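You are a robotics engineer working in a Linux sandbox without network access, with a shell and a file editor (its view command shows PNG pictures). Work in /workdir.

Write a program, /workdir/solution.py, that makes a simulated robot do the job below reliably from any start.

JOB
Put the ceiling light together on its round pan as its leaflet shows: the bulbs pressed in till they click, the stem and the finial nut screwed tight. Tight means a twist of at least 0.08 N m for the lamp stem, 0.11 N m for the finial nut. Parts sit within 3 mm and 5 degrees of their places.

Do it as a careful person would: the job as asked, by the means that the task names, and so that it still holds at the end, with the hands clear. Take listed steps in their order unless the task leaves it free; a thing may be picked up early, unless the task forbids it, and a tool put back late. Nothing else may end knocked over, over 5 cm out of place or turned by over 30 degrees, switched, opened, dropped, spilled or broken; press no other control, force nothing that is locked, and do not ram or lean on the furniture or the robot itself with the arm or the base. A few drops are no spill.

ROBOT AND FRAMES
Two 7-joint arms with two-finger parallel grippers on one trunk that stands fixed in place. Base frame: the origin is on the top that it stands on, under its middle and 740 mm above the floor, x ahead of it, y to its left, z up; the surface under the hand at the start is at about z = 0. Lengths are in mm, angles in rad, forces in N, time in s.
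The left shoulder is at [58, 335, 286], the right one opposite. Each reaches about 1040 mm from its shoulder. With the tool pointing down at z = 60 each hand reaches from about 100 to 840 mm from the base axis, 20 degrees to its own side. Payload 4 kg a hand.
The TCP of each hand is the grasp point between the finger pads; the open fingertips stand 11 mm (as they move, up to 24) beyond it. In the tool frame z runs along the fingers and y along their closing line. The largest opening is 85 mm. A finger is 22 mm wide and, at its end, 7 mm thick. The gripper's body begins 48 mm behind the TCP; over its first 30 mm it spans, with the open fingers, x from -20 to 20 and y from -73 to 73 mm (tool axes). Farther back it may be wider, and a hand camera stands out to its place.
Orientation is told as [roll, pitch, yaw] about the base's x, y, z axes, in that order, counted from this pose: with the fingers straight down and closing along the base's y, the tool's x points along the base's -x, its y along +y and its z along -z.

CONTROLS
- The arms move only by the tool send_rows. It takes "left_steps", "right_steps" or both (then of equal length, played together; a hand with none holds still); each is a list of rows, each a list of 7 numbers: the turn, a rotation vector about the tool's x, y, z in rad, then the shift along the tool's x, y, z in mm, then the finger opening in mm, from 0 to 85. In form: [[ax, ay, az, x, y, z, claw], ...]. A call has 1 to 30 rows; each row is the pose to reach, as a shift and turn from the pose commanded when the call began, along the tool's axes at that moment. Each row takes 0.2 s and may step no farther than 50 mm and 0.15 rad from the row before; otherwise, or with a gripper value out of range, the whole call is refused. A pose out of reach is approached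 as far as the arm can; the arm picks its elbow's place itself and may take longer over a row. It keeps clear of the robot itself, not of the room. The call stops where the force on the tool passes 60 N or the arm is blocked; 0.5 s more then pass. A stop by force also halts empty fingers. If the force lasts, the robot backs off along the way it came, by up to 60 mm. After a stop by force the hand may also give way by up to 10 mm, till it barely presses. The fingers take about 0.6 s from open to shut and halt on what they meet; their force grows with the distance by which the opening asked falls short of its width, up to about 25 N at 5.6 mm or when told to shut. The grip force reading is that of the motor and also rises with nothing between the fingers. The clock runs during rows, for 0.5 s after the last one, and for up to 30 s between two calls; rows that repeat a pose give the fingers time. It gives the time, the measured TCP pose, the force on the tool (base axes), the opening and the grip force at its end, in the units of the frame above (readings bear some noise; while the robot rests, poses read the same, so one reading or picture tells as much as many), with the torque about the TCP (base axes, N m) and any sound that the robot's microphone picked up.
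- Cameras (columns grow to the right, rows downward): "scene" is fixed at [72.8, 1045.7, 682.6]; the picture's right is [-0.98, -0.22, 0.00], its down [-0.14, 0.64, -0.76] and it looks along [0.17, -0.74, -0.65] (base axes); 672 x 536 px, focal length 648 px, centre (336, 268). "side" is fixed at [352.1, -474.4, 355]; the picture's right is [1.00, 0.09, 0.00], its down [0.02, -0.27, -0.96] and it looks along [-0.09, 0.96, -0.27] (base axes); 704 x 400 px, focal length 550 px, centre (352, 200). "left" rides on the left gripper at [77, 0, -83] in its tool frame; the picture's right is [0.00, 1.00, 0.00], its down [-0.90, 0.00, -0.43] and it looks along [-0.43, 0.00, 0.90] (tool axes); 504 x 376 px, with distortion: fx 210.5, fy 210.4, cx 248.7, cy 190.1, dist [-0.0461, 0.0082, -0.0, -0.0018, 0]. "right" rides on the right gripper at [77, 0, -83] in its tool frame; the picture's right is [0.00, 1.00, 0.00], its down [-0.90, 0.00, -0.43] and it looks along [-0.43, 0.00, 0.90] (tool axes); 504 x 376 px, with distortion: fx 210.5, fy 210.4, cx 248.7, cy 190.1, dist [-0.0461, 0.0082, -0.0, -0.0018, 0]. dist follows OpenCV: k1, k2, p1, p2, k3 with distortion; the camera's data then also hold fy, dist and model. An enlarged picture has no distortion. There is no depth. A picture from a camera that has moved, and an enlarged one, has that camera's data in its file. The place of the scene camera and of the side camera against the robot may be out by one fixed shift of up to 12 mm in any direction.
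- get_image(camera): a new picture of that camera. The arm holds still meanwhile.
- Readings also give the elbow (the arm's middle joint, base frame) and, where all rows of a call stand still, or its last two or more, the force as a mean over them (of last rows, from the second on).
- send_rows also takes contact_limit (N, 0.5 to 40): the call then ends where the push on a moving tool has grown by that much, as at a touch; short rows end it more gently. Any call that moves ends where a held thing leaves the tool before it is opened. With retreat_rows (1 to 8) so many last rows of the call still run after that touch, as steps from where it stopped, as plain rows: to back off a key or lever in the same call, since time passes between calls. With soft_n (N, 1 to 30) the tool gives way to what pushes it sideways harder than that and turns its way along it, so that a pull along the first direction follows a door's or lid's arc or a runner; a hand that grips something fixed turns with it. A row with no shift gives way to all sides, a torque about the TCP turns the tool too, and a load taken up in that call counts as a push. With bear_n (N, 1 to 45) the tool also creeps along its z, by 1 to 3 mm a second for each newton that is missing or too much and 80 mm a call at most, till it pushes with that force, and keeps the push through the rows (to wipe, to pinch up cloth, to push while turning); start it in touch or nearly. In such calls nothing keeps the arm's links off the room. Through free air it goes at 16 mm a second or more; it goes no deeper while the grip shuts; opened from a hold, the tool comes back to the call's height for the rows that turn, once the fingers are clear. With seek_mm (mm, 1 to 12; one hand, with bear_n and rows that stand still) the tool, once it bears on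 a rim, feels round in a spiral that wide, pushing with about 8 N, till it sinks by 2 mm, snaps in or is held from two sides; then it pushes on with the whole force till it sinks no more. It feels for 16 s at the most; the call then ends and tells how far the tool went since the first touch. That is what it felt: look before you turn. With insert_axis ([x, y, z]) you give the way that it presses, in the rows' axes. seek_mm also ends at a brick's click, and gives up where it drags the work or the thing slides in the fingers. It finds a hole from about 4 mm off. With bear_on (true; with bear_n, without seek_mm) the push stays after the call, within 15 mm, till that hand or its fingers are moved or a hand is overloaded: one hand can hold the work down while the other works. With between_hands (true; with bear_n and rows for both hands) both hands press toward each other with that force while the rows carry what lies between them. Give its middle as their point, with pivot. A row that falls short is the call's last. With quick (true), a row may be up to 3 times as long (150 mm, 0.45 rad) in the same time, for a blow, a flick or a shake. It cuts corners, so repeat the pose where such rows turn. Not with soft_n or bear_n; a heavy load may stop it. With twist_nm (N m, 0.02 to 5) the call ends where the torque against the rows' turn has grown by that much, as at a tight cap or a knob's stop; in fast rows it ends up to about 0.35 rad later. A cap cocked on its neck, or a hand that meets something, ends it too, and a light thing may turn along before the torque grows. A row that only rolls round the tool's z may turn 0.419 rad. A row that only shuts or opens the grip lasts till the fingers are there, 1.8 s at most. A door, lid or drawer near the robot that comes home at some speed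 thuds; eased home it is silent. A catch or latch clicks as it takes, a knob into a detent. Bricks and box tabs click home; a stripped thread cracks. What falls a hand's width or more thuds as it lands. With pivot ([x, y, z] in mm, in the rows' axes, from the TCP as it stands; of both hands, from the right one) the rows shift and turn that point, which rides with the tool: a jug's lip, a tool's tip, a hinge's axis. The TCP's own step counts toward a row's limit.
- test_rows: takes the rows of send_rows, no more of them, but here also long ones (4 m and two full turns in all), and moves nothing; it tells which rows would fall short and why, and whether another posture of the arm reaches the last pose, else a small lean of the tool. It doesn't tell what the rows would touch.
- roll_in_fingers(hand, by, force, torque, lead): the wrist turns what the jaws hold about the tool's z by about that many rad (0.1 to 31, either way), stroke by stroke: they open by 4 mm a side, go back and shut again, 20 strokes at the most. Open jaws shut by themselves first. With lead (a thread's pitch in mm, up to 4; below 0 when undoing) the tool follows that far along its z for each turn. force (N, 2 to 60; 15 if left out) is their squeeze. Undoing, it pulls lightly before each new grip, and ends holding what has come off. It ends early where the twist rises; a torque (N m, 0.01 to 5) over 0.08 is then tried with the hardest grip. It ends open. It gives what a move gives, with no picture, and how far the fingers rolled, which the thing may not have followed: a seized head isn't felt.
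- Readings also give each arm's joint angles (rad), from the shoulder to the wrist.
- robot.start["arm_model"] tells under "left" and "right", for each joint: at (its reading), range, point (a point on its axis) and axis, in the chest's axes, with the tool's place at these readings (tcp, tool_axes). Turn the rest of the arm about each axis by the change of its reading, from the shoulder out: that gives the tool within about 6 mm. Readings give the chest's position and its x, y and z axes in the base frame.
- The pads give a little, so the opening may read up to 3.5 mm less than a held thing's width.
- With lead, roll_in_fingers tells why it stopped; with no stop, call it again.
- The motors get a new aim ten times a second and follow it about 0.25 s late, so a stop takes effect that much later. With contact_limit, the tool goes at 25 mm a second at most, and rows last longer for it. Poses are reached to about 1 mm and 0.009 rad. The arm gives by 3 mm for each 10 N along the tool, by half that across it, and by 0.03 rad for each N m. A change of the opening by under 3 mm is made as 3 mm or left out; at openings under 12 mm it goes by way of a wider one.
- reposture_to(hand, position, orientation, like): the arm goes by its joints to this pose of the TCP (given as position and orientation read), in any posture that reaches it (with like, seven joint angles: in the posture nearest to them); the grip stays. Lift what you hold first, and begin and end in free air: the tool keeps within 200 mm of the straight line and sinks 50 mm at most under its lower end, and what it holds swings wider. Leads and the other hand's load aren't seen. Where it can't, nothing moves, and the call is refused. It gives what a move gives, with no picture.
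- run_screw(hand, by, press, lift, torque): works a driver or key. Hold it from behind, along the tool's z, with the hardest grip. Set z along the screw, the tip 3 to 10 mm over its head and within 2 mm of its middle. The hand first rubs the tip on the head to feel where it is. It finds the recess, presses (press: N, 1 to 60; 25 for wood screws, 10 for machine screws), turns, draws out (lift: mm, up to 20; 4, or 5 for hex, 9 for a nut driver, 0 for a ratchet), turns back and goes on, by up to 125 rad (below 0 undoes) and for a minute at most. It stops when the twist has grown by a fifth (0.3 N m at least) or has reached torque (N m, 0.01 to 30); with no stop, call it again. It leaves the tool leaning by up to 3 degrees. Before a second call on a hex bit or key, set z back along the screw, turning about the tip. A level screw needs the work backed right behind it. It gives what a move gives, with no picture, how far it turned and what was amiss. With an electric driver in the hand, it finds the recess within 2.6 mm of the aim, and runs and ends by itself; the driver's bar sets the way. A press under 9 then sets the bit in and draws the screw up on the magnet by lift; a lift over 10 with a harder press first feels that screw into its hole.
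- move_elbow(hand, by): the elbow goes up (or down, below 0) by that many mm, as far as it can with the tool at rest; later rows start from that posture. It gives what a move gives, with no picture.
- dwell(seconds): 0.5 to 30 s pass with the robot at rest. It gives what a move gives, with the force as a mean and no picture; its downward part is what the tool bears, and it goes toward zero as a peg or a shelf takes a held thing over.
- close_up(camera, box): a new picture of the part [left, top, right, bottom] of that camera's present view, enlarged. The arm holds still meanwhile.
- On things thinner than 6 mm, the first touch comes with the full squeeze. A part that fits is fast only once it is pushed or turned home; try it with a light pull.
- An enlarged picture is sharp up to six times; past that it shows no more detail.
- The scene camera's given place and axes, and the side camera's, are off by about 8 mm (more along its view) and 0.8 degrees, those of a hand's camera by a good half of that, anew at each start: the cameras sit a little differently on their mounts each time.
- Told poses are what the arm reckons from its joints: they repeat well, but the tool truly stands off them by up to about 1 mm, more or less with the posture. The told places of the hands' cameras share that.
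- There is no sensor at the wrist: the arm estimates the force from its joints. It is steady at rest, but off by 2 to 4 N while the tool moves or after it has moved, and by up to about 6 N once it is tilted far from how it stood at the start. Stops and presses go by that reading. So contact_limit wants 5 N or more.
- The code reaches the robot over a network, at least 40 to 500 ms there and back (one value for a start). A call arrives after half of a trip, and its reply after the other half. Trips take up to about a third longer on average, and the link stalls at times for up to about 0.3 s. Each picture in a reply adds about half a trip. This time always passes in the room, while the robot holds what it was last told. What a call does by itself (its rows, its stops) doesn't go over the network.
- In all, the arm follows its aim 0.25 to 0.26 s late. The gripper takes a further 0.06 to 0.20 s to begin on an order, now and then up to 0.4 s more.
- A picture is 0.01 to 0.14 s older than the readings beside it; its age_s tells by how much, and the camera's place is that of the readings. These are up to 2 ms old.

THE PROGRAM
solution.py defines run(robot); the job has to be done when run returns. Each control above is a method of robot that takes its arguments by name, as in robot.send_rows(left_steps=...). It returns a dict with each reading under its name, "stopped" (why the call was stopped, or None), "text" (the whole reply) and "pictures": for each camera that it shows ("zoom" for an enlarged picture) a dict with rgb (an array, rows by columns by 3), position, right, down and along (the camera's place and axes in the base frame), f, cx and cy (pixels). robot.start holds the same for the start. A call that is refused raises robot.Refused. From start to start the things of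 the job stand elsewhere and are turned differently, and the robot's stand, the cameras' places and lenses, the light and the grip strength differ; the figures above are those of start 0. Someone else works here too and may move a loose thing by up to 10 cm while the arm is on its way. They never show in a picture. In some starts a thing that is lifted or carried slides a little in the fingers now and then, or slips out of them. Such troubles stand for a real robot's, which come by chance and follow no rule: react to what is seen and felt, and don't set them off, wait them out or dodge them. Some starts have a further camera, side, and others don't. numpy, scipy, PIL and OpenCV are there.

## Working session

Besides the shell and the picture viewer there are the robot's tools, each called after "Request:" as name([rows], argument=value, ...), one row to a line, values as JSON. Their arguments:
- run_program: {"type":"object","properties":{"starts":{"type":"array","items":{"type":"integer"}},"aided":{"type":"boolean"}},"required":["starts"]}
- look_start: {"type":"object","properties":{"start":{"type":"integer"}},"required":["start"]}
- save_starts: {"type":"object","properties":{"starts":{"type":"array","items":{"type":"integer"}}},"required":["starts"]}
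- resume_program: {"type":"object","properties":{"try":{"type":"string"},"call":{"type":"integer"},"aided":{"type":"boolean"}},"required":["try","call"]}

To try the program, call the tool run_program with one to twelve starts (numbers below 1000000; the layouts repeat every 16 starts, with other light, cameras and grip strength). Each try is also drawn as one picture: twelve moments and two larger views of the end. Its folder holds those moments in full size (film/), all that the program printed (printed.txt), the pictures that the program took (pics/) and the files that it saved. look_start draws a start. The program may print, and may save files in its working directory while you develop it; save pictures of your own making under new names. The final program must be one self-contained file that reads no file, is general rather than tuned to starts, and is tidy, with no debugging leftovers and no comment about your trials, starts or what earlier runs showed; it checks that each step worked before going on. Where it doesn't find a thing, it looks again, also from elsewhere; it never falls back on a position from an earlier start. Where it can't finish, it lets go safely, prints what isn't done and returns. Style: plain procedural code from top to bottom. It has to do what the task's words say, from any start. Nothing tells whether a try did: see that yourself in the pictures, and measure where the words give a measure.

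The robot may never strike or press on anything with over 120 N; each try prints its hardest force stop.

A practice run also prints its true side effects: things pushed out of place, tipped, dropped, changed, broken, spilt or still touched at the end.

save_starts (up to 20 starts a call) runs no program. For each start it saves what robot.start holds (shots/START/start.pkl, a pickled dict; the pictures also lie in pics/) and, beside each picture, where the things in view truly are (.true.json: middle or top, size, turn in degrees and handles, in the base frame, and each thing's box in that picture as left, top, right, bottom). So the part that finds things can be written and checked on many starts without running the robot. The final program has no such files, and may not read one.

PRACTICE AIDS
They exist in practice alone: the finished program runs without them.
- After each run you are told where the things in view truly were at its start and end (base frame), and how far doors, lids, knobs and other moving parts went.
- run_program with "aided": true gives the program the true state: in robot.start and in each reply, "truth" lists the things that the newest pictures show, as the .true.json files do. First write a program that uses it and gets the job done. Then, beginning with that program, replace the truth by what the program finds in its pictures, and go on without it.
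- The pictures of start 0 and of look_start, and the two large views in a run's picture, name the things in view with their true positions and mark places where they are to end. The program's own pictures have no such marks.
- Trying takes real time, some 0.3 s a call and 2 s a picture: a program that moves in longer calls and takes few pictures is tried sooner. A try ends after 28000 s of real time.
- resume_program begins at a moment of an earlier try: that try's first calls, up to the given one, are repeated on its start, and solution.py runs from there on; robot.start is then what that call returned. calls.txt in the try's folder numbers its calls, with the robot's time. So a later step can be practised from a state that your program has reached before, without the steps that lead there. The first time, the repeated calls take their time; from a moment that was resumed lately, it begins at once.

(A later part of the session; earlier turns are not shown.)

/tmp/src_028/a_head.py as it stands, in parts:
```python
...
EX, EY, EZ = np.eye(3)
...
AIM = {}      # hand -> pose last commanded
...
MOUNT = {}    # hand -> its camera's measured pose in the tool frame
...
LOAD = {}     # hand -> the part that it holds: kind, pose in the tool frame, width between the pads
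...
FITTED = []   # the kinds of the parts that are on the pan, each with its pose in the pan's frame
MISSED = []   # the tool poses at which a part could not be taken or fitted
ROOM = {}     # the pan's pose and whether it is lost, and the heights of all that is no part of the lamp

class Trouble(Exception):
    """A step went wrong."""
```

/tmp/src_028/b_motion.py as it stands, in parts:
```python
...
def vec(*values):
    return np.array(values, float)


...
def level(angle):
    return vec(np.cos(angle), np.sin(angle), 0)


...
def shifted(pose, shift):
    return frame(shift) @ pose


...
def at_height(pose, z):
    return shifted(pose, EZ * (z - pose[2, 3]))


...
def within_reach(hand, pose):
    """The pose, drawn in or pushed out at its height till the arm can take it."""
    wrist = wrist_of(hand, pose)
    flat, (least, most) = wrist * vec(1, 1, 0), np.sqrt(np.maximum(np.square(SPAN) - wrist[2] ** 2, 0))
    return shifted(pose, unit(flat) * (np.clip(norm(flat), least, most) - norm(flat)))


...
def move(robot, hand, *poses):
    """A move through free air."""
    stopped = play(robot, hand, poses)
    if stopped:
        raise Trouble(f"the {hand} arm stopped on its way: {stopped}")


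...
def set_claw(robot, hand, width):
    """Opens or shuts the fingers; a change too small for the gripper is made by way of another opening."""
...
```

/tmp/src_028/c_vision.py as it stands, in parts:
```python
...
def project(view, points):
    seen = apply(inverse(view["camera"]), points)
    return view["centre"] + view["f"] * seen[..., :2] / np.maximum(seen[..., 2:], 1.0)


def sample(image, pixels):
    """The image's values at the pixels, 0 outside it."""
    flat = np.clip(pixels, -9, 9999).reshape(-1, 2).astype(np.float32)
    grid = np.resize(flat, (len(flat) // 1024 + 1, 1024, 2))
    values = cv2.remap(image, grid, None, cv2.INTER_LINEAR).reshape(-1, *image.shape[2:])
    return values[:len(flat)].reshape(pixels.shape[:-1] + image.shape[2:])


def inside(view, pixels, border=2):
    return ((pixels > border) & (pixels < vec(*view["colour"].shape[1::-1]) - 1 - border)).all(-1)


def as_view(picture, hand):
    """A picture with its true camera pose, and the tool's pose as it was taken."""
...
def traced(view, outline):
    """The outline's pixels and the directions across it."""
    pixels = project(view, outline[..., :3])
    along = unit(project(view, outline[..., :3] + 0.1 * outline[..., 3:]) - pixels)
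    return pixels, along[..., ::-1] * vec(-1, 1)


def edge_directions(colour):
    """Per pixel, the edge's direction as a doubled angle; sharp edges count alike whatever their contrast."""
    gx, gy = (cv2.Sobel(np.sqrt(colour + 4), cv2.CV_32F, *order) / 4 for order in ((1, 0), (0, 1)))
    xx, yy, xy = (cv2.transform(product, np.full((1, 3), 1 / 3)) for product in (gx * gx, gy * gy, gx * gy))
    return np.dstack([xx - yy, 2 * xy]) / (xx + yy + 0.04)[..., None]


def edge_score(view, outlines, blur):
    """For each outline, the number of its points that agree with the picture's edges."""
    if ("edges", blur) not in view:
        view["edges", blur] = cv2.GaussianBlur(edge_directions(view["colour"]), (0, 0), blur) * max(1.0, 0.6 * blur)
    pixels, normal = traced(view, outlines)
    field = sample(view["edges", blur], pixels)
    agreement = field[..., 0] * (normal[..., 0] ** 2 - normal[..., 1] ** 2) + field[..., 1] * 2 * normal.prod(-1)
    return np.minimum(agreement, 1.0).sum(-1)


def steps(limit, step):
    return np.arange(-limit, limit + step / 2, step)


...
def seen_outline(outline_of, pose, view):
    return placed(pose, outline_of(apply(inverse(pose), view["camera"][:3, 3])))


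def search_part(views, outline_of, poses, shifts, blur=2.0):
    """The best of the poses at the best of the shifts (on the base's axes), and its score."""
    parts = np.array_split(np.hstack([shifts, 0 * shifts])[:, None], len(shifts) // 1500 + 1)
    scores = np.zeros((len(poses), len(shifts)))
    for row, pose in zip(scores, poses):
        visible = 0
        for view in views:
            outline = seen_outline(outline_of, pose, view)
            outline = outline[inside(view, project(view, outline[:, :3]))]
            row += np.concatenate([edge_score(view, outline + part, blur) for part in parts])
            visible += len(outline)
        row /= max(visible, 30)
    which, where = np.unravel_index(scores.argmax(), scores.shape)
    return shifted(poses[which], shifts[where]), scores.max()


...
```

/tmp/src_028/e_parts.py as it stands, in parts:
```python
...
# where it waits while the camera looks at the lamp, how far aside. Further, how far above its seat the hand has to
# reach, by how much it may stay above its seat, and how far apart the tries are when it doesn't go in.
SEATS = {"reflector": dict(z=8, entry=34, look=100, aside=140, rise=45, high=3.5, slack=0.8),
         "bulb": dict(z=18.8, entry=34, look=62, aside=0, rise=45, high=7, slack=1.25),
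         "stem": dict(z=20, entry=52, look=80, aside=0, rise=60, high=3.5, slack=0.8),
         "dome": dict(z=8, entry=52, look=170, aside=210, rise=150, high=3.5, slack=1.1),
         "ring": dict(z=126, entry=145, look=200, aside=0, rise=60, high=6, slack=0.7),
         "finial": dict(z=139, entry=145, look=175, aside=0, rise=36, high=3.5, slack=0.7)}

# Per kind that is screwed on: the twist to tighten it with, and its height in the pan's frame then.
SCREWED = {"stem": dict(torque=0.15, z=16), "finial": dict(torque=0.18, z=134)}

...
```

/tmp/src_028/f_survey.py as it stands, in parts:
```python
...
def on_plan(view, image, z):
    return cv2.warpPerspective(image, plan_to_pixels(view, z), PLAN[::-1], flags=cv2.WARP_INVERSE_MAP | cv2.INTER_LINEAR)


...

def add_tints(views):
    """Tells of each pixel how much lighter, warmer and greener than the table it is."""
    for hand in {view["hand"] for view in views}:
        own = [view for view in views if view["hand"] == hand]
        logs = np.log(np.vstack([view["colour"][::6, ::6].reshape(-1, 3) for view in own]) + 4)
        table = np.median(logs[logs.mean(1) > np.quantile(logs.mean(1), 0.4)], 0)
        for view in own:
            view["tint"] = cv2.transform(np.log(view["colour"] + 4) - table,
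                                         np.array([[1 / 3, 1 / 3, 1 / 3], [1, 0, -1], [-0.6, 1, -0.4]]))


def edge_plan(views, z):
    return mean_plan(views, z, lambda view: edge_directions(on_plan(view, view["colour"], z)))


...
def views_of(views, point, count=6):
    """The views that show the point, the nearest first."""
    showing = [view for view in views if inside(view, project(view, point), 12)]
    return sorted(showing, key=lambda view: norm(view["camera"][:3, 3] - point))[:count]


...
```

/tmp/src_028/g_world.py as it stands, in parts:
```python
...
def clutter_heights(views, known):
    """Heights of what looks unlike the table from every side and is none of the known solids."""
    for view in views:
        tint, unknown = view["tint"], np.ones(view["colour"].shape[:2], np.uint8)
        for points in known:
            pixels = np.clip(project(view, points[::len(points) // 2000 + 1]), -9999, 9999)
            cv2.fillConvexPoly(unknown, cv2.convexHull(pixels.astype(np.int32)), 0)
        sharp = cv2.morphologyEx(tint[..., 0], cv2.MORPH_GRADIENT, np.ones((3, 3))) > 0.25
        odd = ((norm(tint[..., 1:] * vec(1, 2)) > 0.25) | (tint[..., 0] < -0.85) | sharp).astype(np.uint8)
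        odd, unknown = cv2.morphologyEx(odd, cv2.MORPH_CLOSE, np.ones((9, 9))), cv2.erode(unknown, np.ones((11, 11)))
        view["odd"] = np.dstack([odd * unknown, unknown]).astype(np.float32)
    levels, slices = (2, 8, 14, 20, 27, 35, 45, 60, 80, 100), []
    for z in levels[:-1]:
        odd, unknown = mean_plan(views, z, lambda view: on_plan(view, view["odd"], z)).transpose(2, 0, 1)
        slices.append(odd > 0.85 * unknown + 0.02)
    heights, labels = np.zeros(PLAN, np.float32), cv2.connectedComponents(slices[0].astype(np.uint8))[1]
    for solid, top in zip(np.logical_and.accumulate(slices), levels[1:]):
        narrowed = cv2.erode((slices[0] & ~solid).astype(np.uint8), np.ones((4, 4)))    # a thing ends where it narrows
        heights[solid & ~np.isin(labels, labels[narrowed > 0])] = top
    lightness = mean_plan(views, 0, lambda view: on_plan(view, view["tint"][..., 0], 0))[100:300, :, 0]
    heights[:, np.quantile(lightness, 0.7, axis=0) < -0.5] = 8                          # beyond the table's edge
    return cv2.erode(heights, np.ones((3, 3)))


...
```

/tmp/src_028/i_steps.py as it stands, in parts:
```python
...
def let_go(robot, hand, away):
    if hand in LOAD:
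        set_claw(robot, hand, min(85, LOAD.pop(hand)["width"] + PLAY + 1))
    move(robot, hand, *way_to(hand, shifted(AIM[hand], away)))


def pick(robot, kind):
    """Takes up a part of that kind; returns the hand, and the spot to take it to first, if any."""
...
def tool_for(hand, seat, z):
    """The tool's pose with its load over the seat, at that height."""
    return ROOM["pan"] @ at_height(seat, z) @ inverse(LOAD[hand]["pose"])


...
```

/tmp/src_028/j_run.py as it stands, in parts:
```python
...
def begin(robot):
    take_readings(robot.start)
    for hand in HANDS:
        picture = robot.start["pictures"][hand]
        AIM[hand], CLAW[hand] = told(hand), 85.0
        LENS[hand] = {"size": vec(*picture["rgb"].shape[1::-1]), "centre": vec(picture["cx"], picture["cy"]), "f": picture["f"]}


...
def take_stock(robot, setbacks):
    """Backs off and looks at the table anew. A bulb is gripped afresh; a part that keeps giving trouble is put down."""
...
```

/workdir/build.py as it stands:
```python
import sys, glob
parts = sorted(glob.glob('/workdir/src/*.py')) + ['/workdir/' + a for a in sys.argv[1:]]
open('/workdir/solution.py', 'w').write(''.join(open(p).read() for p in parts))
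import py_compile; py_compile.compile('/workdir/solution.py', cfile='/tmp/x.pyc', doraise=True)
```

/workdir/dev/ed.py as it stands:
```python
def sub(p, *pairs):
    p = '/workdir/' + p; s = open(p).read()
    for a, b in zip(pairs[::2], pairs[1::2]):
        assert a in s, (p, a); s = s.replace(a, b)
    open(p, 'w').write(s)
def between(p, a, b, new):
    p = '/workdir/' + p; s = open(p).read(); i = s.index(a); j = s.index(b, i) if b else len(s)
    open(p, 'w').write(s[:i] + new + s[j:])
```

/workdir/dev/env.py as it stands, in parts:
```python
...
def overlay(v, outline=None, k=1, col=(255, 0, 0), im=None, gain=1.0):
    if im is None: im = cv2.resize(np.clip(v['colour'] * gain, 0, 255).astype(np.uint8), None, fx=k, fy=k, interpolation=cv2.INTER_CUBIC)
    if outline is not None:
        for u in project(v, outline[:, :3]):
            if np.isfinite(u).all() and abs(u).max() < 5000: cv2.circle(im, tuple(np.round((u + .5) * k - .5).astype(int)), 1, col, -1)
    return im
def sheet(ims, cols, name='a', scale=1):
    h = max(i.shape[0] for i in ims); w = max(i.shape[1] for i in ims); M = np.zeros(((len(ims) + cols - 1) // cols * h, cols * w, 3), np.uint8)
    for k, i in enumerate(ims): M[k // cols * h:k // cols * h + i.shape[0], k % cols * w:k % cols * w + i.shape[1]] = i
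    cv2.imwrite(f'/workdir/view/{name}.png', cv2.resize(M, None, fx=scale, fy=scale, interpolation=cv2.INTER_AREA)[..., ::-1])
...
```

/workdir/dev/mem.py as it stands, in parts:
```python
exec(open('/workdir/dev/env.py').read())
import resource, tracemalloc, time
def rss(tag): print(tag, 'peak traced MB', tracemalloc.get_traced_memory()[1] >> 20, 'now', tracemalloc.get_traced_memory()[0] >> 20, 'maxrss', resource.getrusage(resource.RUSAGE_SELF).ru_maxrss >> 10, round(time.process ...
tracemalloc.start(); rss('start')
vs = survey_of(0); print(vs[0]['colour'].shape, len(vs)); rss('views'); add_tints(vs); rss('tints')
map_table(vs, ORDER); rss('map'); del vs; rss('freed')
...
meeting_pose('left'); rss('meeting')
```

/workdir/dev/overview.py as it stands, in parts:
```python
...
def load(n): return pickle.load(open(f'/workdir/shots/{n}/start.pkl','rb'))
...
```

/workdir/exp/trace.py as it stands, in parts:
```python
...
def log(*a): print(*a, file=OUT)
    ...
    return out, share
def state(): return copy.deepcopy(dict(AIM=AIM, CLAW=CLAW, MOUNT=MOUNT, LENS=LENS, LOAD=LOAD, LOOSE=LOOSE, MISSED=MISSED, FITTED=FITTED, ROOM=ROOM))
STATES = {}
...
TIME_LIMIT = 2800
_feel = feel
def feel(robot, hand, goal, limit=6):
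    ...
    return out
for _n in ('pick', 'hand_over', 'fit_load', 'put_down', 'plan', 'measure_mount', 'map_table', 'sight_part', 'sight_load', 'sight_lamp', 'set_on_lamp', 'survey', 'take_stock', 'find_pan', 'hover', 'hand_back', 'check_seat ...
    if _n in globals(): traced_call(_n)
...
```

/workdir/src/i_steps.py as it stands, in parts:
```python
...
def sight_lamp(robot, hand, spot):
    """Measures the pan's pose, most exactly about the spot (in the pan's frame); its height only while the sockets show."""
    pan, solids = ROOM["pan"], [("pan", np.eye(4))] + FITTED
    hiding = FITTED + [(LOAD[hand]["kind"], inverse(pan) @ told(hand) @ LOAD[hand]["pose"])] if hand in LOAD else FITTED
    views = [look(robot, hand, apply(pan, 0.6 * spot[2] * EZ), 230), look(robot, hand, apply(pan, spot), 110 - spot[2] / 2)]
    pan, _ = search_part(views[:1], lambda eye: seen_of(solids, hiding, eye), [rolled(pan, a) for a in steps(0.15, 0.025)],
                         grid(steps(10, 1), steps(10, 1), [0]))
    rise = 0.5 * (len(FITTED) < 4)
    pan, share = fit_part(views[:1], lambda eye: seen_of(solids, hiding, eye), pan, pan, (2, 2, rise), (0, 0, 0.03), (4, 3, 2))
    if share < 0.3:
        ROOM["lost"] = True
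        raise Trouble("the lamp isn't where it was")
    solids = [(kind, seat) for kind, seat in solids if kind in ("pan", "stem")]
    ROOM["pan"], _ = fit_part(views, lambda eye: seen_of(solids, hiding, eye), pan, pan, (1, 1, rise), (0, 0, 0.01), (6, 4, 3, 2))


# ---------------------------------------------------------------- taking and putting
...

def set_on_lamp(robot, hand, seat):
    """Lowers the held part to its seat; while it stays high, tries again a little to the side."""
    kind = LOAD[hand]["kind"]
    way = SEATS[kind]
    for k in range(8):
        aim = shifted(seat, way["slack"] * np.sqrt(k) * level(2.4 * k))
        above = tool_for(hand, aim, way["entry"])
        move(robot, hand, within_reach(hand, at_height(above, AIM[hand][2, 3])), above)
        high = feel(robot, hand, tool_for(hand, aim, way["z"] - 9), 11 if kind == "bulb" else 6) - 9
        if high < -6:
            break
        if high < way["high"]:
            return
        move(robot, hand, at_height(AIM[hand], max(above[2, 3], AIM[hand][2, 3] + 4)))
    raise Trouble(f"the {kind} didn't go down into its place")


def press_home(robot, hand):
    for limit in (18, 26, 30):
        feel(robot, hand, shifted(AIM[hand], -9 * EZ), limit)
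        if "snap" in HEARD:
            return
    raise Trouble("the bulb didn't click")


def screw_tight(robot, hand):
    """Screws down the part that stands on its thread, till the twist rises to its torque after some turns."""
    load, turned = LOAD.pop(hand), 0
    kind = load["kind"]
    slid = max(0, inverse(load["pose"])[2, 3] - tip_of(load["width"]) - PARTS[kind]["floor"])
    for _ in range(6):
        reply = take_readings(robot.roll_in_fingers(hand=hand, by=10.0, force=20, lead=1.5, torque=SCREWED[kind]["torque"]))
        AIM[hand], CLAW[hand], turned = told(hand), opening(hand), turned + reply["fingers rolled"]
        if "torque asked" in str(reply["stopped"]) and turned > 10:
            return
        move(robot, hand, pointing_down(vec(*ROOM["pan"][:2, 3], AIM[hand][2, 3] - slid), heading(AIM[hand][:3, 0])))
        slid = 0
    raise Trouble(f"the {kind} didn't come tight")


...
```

```bash
cd /workdir; python3 - <<'E'
exec(open('dev/ed.py').read())
C, F, G, I = 'src/c_vision.py', 'src/f_survey.py', 'src/g_world.py', 'src/i_steps.py'
between(C, 'def edge_score(', 'def steps(', '''def edge_score(view, edges, outlines):
    """For each outline, the number of its points that agree with the picture's edges."""
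    pixels, normal = traced(view, outlines)
    field = sample(edges, pixels)
    agreement = field[..., 0] * (normal[..., 0] ** 2 - normal[..., 1] ** 2) + field[..., 1] * 2 * normal.prod(-1)
    return np.minimum(agreement, 1.0).sum(-1)


''')
between(C, '    scores = np.zeros((len(poses), len(shifts)))', '    which, where', '''    scores, visible = np.zeros((len(poses), len(shifts))), np.zeros((len(poses), 1))
    for view in views:
        edges = cv2.GaussianBlur(edge_directions(view["colour"]), (0, 0), blur) * max(1.0, 0.6 * blur)
        for k, pose in enumerate(poses):
            outline = seen_outline(outline_of, pose, view)
            outline = outline[inside(view, project(view, outline[:, :3]))]
            scores[k] += np.concatenate([edge_score(view, edges, outline + part) for part in parts])
            visible[k] += len(outline)
    scores /= np.maximum(visible, 30)
''')
between(F, 'def add_tints(', 'def edge_plan(', '''def add_table_colour(views):
    """Notes in each view the colour that the table has for its camera."""
    for hand in {view["hand"] for view in views}:
        own = [view for view in views if view["hand"] == hand]
        logs = np.log(np.vstack([view["colour"][::6, ::6].reshape(-1, 3) for view in own]) + 4)
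        table = np.median(logs[logs.mean(1) > np.quantile(logs.mean(1), 0.4)], 0)
        for view in own:
            view["table"] = table


def tints(view):
    """Per pixel, how much lighter, warmer and greener than the table it is."""
    return cv2.transform(np.log(view["colour"] + 4) - view["table"], np.array([[1 / 3, 1 / 3, 1 / 3], [1, 0, -1], [-0.6, 1, -0.4]]))


''')
sub(F, 'view["tint"]', 'tints(view)')
sub(G, 'view["tint"]', 'tints(view)', '''np.dstack([odd * unknown, unknown]).astype(np.float32)''', '''np.dstack([odd * unknown, unknown])''',
    '''on_plan(view, view["odd"], z)''', '''on_plan(view, np.float32(view["odd"]), z)''')
sub(I, 'add_tints', 'add_table_colour')
for f in ('dev/map1.py', 'dev/mem.py'): sub(f, 'add_tints', 'add_table_colour')
# pan height per hand
sub('src/a_head.py', '''ROOM = {} ''', '''LEVEL = {}    # hand -> the pan's height as its camera sees it
ROOM = {} ''')
sub(I, '''    pan, solids = ROOM["pan"], [("pan", np.eye(4))] + FITTED
''', '''    pan, solids = at_height(ROOM["pan"], LEVEL.get(hand, ROOM["pan"][2, 3])), [("pan", np.eye(4))] + FITTED
''', '''(1, 1, rise), (0, 0, 0.01), (6, 4, 3, 2))
''', '''(1, 1, rise), (0, 0, 0.01), (6, 4, 3, 2))
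    LEVEL[hand] = ROOM["pan"][2, 3]
''')
sub('exp/trace.py', 'MISSED=MISSED,', 'MISSED=MISSED, LEVEL=LEVEL,')
between(I, 'def set_on_lamp(', 'def press_home', '''def lower(robot, hand, z, high, limit):
    """Lowers the hand toward height z, again as long as it gives way and sinks; returns how far above z it stays."""
    for _ in range(3):
        before = AIM[hand][2, 3]
        feel(robot, hand, at_height(AIM[hand], z - 9), limit)
        if AIM[hand][2, 3] < z + high or AIM[hand][2, 3] > before - 1:
            break
    return AIM[hand][2, 3] - z


def set_on_lamp(robot, hand, seat):
    """Lowers the held part to its seat; while it stays high, tries again a little to the side."""
    kind = LOAD[hand]["kind"]
    way = SEATS[kind]
    for k in range(way["tries"]):
        above = tool_for(hand, shifted(seat, way["slack"] * np.sqrt(k) * level(2.4 * k)), way["entry"])
        move(robot, hand, within_reach(hand, at_height(above, AIM[hand][2, 3])), above)
        high = lower(robot, hand, above[2, 3] - way["entry"] + way["z"], way["high"], 11 if kind == "bulb" else 6)
        if high < -6:
            break
        if high < way["high"]:
            return
        move(robot, hand, at_height(AIM[hand], max(above[2, 3], AIM[hand][2, 3] + 4)))
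    raise Trouble(f"the {kind} didn't go down into its place")


''')
E = 'src/e_parts.py'
sub(E, 'high=3.5, slack=0.8),\n         "bulb"', 'high=3.5, tries=12, slack=0.65),\n         "bulb"', 'high=7, slack=1.25', 'high=5, tries=6, slack=1.25',
    'rise=60, high=3.5, slack=0.8', 'rise=60, high=3.5, tries=10, slack=0.9', 'high=3.5, slack=1.1', 'high=3.5, tries=10, slack=1.2',
    'high=6, slack=0.7', 'high=7.5, tries=10, slack=0.9', 'high=3.5, slack=0.7', 'high=3.5, tries=10, slack=0.8',
    "and how far apart the tries are when it doesn't go in.", "and how many tries it gets, how far apart.",
    '''# Per kind that is screwed on: the twist to tighten it with, and its height in the pan's frame then.
SCREWED = {"stem": dict(torque=0.15, z=16), "finial": dict(torque=0.18, z=134)}''',
    '''# Per kind that is screwed on: the twist to tighten it with, the least turn that this takes, and its height then.
SCREWED = {"stem": dict(torque=0.15, turn=12, z=16), "finial": dict(torque=0.18, turn=22, z=134)}''')
sub(I, 'turned > 10:', 'turned > SCREWED[kind]["turn"]:', "till the twist rises to its torque after some turns.", "till the twist rises to its torque at the thread's end.")
between('exp/trace.py', '_feel = feel', 'for _n in', '''_lower = lower
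def lower(robot, hand, *a):
    out = _lower(robot, hand, *a); log(f"   high {LOAD[hand]['kind']} {out:.1f}")
    return out
''')
E
cp /tmp/world0.pkl /tmp/world0_old.pkl; (python3 dev/mem.py & python3 dev/map1.py 0 5; wait)
```

```text
start peak traced MB 0 now 0 maxrss 91 1
(376, 504, 3) 28
views peak traced MB 78 now 60 maxrss 172 1
tints peak traced MB 63 now 60 maxrss 172 1
0 27 8  ref 2.0 dom 1.5 ste 2.4 bul 2.2 bul 1.9 bul 2.1 fin 2.3 rin 2.6
map peak traced MB 126 now 72 maxrss 237 43
freed peak traced MB 72 now 2 maxrss 237 43
plan reflector peak traced MB 17 now 2 maxrss 237 43
plan bulb peak traced MB 32 now 2 maxrss 237 43
plan dome peak traced MB 42 now 2 maxrss 237 43
meeting peak traced MB 86 now 2 maxrss 247 44
5 24 8  ref 1.4 dom 1.0 ste 1.6 bul 1.3 bul 1.1 bul 1.7 fin 1.6 rin 1.2
```

```bash
cd /workdir; sed -i 's/high=5, tries=6/high=7, tries=6/' src/e_parts.py; cat > exp/e1.py <<'E'


def _run(robot):
    begin(robot); take_stock(robot, 0)
    rng = np.random.default_rng(int(abs(ROOM["pan"][1, 3]) * 10))
    for kind in ("reflector", "ring", "stem"):
        try:
            hand, spot = pick(robot, kind)
            move(robot, hand, shifted(AIM[hand], vec(*rng.normal(0, 5, 2), rng.uniform(5, 45))))
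            LOAD.clear(); set_claw(robot, hand, 60); let_go(robot, hand, 80 * EZ)
        except Trouble as t: log('!!', t)
    try: take_stock(robot, 1)
    except Trouble as t: log('!!', t)
E
python3 build.py exp/trace.py exp/e1.py
```

```text
(no output)
```

Request:
run_program(starts=[1,3,9,10,12,15])

```text
start 1: the program ran to its end; ended at 311 s after 199 calls; force stops 0; side effects: none; picture: runs/029_start1/film.png
truly, at the start (base frame, mm): lamp pan middle [290.0, 113.0, 15.0], turned -88.0 degrees; reflector middle [216.0, -137.0, 20.0], turned 134.0 degrees; dome shade middle [321.0, 357.0, 59.0], turned 14.0 degrees; trim ring middle [442.0, 202.0, 4.0], turned -64.0 degrees; light bulb middle [391.0, 167.0, 11.0], turned 13.0 degrees; light bulb middle [542.0, -161.0, 11.0], turned -30.0 degrees; light bulb middle [473.0, 12.0, 11.0], turned 105.0 degrees; lamp stem middle [464.0, 70.0, 68.0], turned -86.0 degrees; finial nut middle [469.0, 396.0, 13.0], turned 142.0 degrees; bulb block middle [420.0, -90.0, 9.0], turned -90.0 degrees; stem block middle [464.0, 70.0, 13.0], turned -86.0 degrees; leaflet middle [619.0, 110.0, 133.0], turned -90.0 degrees; sign post middle [355.0, -320.0, 47.0], turned -90.0 degrees
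truly, at the end (base frame, mm): lamp pan middle [290.0, 113.0, 15.0], turned -88.0 degrees; reflector middle [226.0, -145.0, 20.0], turned 131.0 degrees; dome shade middle [321.0, 357.0, 59.0], turned 14.0 degrees; trim ring middle [445.0, 211.0, 4.0], turned -59.0 degrees; light bulb middle [391.0, 167.0, 11.0], turned 13.0 degrees; light bulb middle [542.0, -161.0, 11.0], turned -30.0 degrees; light bulb middle [473.0, 12.0, 11.0], turned 105.0 degrees; lamp stem middle [510.0, 86.0, 52.0], turned -81.0 degrees; finial nut middle [469.0, 396.0, 13.0], turned 142.0 degrees; three tile middle [359.0, -720.0, 38.0], turned -90.0 degrees; zero tile middle [359.0, -668.0, 38.0], turned -90.0 degrees; six tile middle [359.0, -772.0, 38.0], turned -90.0 degrees; two tile middle [359.0, -616.0, 38.0], turned -90.0 degrees; sign plinth middle [250.0, -590.0, 19.0], turned -90.0 degrees; dollar tile middle [359.0, -564.0, 38.0], turned -90.0 degrees; tile rack middle [360.0, -590.0, 8.0], turned -90.0 degrees

start 3: the program ran to its end; ended at 335 s after 204 calls; force stops 0; side effects: none; picture: runs/029_start3/film.png
truly, at the start (base frame, mm): lamp pan middle [305.0, 10.0, 15.0], turned -90.0 degrees; reflector middle [247.0, -223.0, 20.0], turned -16.0 degrees; dome shade middle [384.0, 291.0, 59.0], turned -177.0 degrees; trim ring middle [477.0, 119.0, 4.0], turned -113.0 degrees; light bulb middle [465.0, -106.0, 11.0], turned 38.0 degrees; light bulb middle [382.0, -358.0, 11.0], turned -110.0 degrees; light bulb middle [368.0, -152.0, 11.0], turned 169.0 degrees; lamp stem middle [473.0, 1.0, 68.0], turned -97.0 degrees; finial nut middle [395.0, 148.0, 13.0], turned 59.0 degrees; leaflet middle [616.0, -1.0, 133.0], turned -90.0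 degrees; stem block middle [473.0, 1.0, 13.0], turned -97.0 degrees; bulb block middle [420.0, -190.0, 9.0], turned -90.0 degrees; sign post middle [355.0, -420.0, 47.0], turned -90.0 degrees; ball cap middle [270.0, -425.0, 18.0], turned -90.0 degrees
truly, at the end (base frame, mm): lamp pan middle [305.0, 10.0, 15.0], turned -90.0 degrees; reflector middle [252.0, -220.0, 20.0], turned -17.0 degrees; dome shade middle [384.0, 291.0, 59.0], turned -177.0 degrees; trim ring middle [478.0, 119.0, 4.0], turned -111.0 degrees; light bulb middle [465.0, -106.0, 11.0], turned 38.0 degrees; light bulb middle [382.0, -358.0, 11.0], turned -110.0 degrees; light bulb middle [368.0, -152.0, 11.0], turned 169.0 degrees; lamp stem middle [414.0, 16.0, 32.0], turned -109.0 degrees; finial nut middle [395.0, 148.0, 13.0], turned 59.0 degrees; two tile middle [359.0, -716.0, 38.0], turned -90.0 degrees; dollar tile middle [359.0, -664.0, 38.0], turned -90.0 degrees; zero tile middle [359.0, -768.0, 38.0], turned -90.0 degrees; sign plinth middle [250.0, -690.0, 19.0], turned -90.0 degrees; five tile middle [359.0, -612.0, 38.0], turned -90.0 degrees; three tile middle [359.0, -820.0, 38.0], turned -90.0 degrees; tile rack middle [360.0, -690.0, 8.0], turned -90.0 degrees

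start 9: the program ran to its end; ended at 334 s after 195 calls; force stops 0; side effects: none; picture: runs/029_start9/film.png
truly, at the start (base frame, mm): lamp pan middle [298.0, 422.0, 15.0], turned -79.0 degrees; reflector middle [249.0, 135.0, 20.0], turned -178.0 degrees; dome shade middle [230.0, 684.0, 59.0], turned 39.0 degrees; trim ring middle [466.0, 484.0, 4.0], turned 78.0 degrees; light bulb middle [259.0, 268.0, 11.0], turned 173.0 degrees; light bulb middle [414.0, 39.0, 11.0], turned 30.0 degrees; light bulb middle [366.0, 234.0, 11.0], turned -176.0 degrees; lamp stem middle [471.0, 339.0, 68.0], turned -101.0 degrees; finial nut middle [489.0, 679.0, 13.0], turned 33.0 degrees; sign post middle [355.0, -20.0, 47.0], turned -90.0 degrees; zero tile middle [359.0, -108.0, 38.0], turned -90.0 degrees; ball cap middle [270.0, -25.0, 18.0], turned -90.0 degrees; nine tile middle [359.0, -160.0, 38.0], turned -90.0 degrees; bulb block middle [420.0, 210.0, 9.0], turned -90.0 degrees; leaflet middle [613.0, 364.0, 133.0], turned -90.0 degrees; five tile middle [359.0, -212.0, 38.0], turned -90.0 degrees
truly, at the end (base frame, mm): lamp pan middle [298.0, 422.0, 15.0], turned -79.0 degrees; reflector middle [249.0, 134.0, 20.0], turned -177.0 degrees; dome shade middle [230.0, 684.0, 59.0], turned 39.0 degrees; trim ring middle [465.0, 476.0, 4.0], turned 73.0 degrees; light bulb middle [259.0, 268.0, 11.0], turned 173.0 degrees; light bulb middle [414.0, 39.0, 11.0], turned 30.0 degrees; light bulb middle [366.0, 234.0, 11.0], turned -176.0 degrees; lamp stem middle [480.0, 334.0, 88.0], turned -119.0 degrees; finial nut middle [489.0, 679.0, 13.0], turned 33.0 degrees; six tile middle [359.0, -472.0, 38.0], turned -90.0 degrees; three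 tile middle [359.0, -420.0, 38.0], turned -90.0 degrees

start 10: the program ran to its end; ended at 283 s after 199 calls; force stops 0; side effects: none; picture: runs/029_start10/film.png
truly, at the start (base frame, mm): lamp pan middle [223.0, 467.0, 15.0], turned 175.0 degrees; reflector middle [259.0, 210.0, 20.0], turned -7.0 degrees; dome shade middle [196.0, 746.0, 59.0], turned 156.0 degrees; trim ring middle [448.0, 612.0, 4.0], turned -72.0 degrees; light bulb middle [395.0, 730.0, 11.0], turned 31.0 degrees; light bulb middle [613.0, 285.0, 11.0], turned -25.0 degrees; light bulb middle [478.0, 192.0, 11.0], turned 77.0 degrees; lamp stem middle [468.0, 477.0, 68.0], turned -91.0 degrees; finial nut middle [404.0, 437.0, 13.0], turned -147.0 degrees; leaflet middle [613.0, 537.0, 133.0], turned -90.0 degrees; stem block middle [468.0, 477.0, 13.0], turned -91.0 degrees; sign post middle [355.0, 80.0, 47.0], turned -90.0 degrees; zero tile middle [359.0, -8.0, 38.0], turned -90.0 degrees; nine tile middle [359.0, -60.0, 38.0], turned -90.0 degrees; ball cap middle [270.0, 75.0, 18.0], turned -90.0 degrees; five tile middle [359.0, -112.0, 38.0], turned -90.0 degrees
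truly, at the end (base frame, mm): lamp pan middle [223.0, 467.0, 15.0], turned 175.0 degrees; reflector middle [268.0, 215.0, 20.0], turned -6.0 degrees; dome shade middle [196.0, 746.0, 59.0], turned 156.0 degrees; trim ring middle [455.0, 620.0, 4.0], turned -83.0 degrees; light bulb middle [395.0, 730.0, 11.0], turned 31.0 degrees; light bulb middle [478.0, 192.0, 11.0], turned 77.0 degrees; lamp stem middle [411.0, 509.0, 21.0], turned -128.0 degrees; finial nut middle [404.0, 437.0, 13.0], turned -147.0 degrees; stem block middle [467.0, 477.0, 13.0], turned -91.0 degrees

start 12: the program ran to its end; ended at 314 s after 207 calls; force stops 0; side effects: none; picture: runs/029_start12/film.png
truly, at the start (base frame, mm): lamp pan middle [310.0, 33.0, 15.0], turned -86.0 degrees; reflector middle [211.0, -233.0, 20.0], turned 1.0 degrees; dome shade middle [305.0, 266.0, 59.0], turned -13.0 degrees; trim ring middle [469.0, 43.0, 4.0], turned -82.0 degrees; light bulb middle [364.0, -162.0, 11.0], turned 178.0 degrees; light bulb middle [443.0, -331.0, 11.0], turned 126.0 degrees; light bulb middle [477.0, -119.0, 11.0], turned -43.0 degrees; lamp stem middle [478.0, -30.0, 68.0], turned -101.0 degrees; finial nut middle [468.0, 147.0, 13.0], turned -31.0 degrees; bulb block middle [412.0, -171.0, 9.0], turned -92.0 degrees; stem block middle [478.0, -30.0, 13.0], turned -101.0 degrees; leaflet middle [619.0, 10.0, 133.0], turned -90.0 degrees; sign post middle [355.0, -420.0, 47.0], turned -90.0 degrees; ball cap middle [270.0, -425.0, 18.0], turned -90.0 degrees
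truly, at the end (base frame, mm): lamp pan middle [310.0, 33.0, 15.0], turned -86.0 degrees; reflector middle [207.0, -231.0, 20.0], turned -2.0 degrees; dome shade middle [305.0, 266.0, 59.0], turned -13.0 degrees; trim ring middle [462.0, 40.0, 4.0], turned -83.0 degrees; light bulb middle [364.0, -162.0, 11.0], turned 178.0 degrees; light bulb middle [443.0, -331.0, 11.0], turned 126.0 degrees; light bulb middle [477.0, -119.0, 11.0], turned -43.0 degrees; lamp stem middle [463.0, -11.0, 75.0], turned -134.0 degrees; finial nut middle [468.0, 147.0, 13.0], turned -31.0 degrees; two tile middle [360.0, -716.0, 38.0], turned -90.0 degrees; dollar tile middle [360.0, -664.0, 38.0], turned -90.0 degrees; zero tile middle [360.0, -768.0, 38.0], turned -90.0 degrees; sign plinth middle [250.0, -690.0, 19.0], turned -90.0 degrees; five tile middle [360.0, -612.0, 38.0], turned -90.0 degrees; three tile middle [360.0, -820.0, 38.0], turned -90.0 degrees; tile rack middle [360.0, -690.0, 8.0], turned -90.0 degrees

start 15: the program ran to its end; ended at 320 s after 201 calls; force stops 0; side effects: none; picture: runs/029_start15/film.png
truly, at the start (base frame, mm): lamp pan middle [255.0, 460.0, 15.0], turned -90.0 degrees; reflector middle [84.0, 153.0, 20.0], turned -160.0 degrees; dome shade middle [216.0, 694.0, 59.0], turned -117.0 degrees; trim ring middle [397.0, 683.0, 4.0], turned 31.0 degrees; light bulb middle [276.0, 144.0, 11.0], turned 128.0 degrees; light bulb middle [223.0, 331.0, 11.0], turned 87.0 degrees; light bulb middle [405.0, 126.0, 11.0], turned 76.0 degrees; lamp stem middle [396.0, 429.0, 68.0], turned -93.0 degrees; finial nut middle [404.0, 579.0, 13.0], turned 8.0 degrees; leaflet middle [559.0, 449.0, 133.0], turned -93.0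 degrees; sign post middle [305.0, 30.0, 47.0], turned -90.0 degrees; stem block middle [396.0, 429.0, 13.0], turned -93.0 degrees; zero tile middle [309.0, -58.0, 38.0], turned -90.0 degrees; bulb block middle [370.0, 260.0, 9.0], turned -90.0 degrees; nine tile middle [309.0, -110.0, 38.0], turned -90.0 degrees; ball cap middle [220.0, 25.0, 18.0], turned -90.0 degrees
truly, at the end (base frame, mm): lamp pan middle [255.0, 460.0, 15.0], turned -90.0 degrees; reflector middle [82.0, 156.0, 20.0], turned -160.0 degrees; dome shade middle [216.0, 694.0, 59.0], turned -117.0 degrees; trim ring middle [407.0, 700.0, 4.0], turned 34.0 degrees; light bulb middle [276.0, 144.0, 11.0], turned 128.0 degrees; light bulb middle [223.0, 331.0, 11.0], turned 87.0 degrees; light bulb middle [405.0, 126.0, 11.0], turned 76.0 degrees; lamp stem middle [387.0, 439.0, 69.0], turned -93.0 degrees; finial nut middle [404.0, 579.0, 13.0], turned 8.0 degrees; six tile middle [309.0, -422.0, 38.0], turned -90.0 degrees; stem block middle [396.0, 429.0, 13.0], turned -93.0 degrees; three tile middle [309.0, -370.0, 38.0], turned -90.0 degrees
```

```bash
cd /workdir; cat > dev/stem1.py <<'E'
exec(open('/workdir/dev/env.py').read())
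STEMS = {1: (510, 86, 52), 3: (414, 16, 32), 9: (480, 334, 88), 10: (411, 509, 21), 12: (463, -11, 75), 15: (387, 439, 69)}
def survey2(run, k=-1):
    out = []
    for e in pickle.load(open(f'/workdir/runs/{run}/log.pkl', 'rb'))['surveys'][k]:
        MOUNT[e['hand']] = e['mount']; out.append(as_view(e['pic'], e['hand']))
    add_table_colour(out); return out
def crop(v, p, r=110):
    u = np.round(project(v, vec(*p))).astype(int); im = np.pad(overlay(v) if 'im' not in v else v['im'], ((r, r), (r, r), (0, 0)))
    return cv2.resize(im[u[1]:u[1] + 2 * r, u[0]:u[0] + 2 * r], None, fx=1.3, fy=1.3, interpolation=cv2.INTER_CUBIC)
if __name__ == '__main__':
    ims = []
    for n, p in STEMS.items():
        vs = views_of(survey2(f'029_start{n}'), vec(*p), 6); ims += [crop(v, p) for v in vs] + [np.zeros((5, 5, 3), np.uint8)] * (6 - len(vs))
    sheet(ims, 6)
E
python3 dev/stem1.py; for n in 1 3 9 10 12 15; do tac runs/029_start$n/log.txt | grep -m1 -B9 MAP | tac | tr -d '\n' | tr -s ' '; echo; done
```

```text
 MAP pan [290.4, 113.0, 0.4] [-0.0, -0.0, -88.5] reflector [226.1, -145.6, 20.9] dome [321.2, 356.2, 60.6] bulb [392.1, 165.6, 11.3] bulb [472.7, 11.2, 11.0] bulb [541.9, -161.7, 11.3] finial [469.8, 394.6, 13.5] ring [445.0, 209.7, 4.9]
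 MAP pan [305.2, 9.1, -0.1] [-0.0, -0.0, -90.0] reflector [251.4, -221.2, 20.2] dome [384.2, 290.6, 59.3] bulb [381.4, -359.4, 10.2] bulb [464.5, -107.0, 9.8] bulb [367.3, -152.6, 9.5] finial [395.9, 147.8, 13.4] ring [478.1, 118.3, 3.8]
 MAP pan [299.5, 421.3, 0.8] [-0.0, -0.0, -79.2] reflector [250.3, 134.1, 21.0] dome [230.8, 683.8, 59.8] bulb [259.7, 268.1, 10.8] bulb [415.3, 38.5, 11.0] bulb [365.0, 234.0, 12.1] finial [490.5, 678.2, 13.3] ring [466.4, 475.5, 5.0]
 MAP pan [223.7, 466.6, 0.3] [-0.0, 0.0, 175.3] reflector [269.3, 214.6, 21.1] dome [197.0, 745.9, 59.1] bulb [396.0, 729.1, 10.0] bulb [478.9, 191.1, 10.4] bulb [614.6, 284.6, 9.9] finial [405.6, 436.6, 12.5] ring [456.0, 619.4, 4.0]
 MAP pan [310.4, 32.0, 0.2] [-0.0, -0.0, -85.5] reflector [207.4, -232.2, 21.3] dome [305.2, 264.6, 59.2] bulb [365.0, -162.8, 10.2] bulb [477.8, -120.5, 10.8] bulb [443.7, -332.7, 11.0] finial [468.0, 145.8, 13.0] ring [463.1, 38.9, 5.6]
 MAP pan [255.7, 460.4, 0.5] [0.0, -0.0, -90.0] reflector [83.3, 156.2, 21.1] dome [216.7, 693.7, 59.3] bulb [277.0, 144.9, 10.9] bulb [223.7, 330.9, 10.8] bulb [406.3, 126.0, 10.6] finial [405.1, 579.3, 13.2] ring [408.0, 700.5, 4.4]
```

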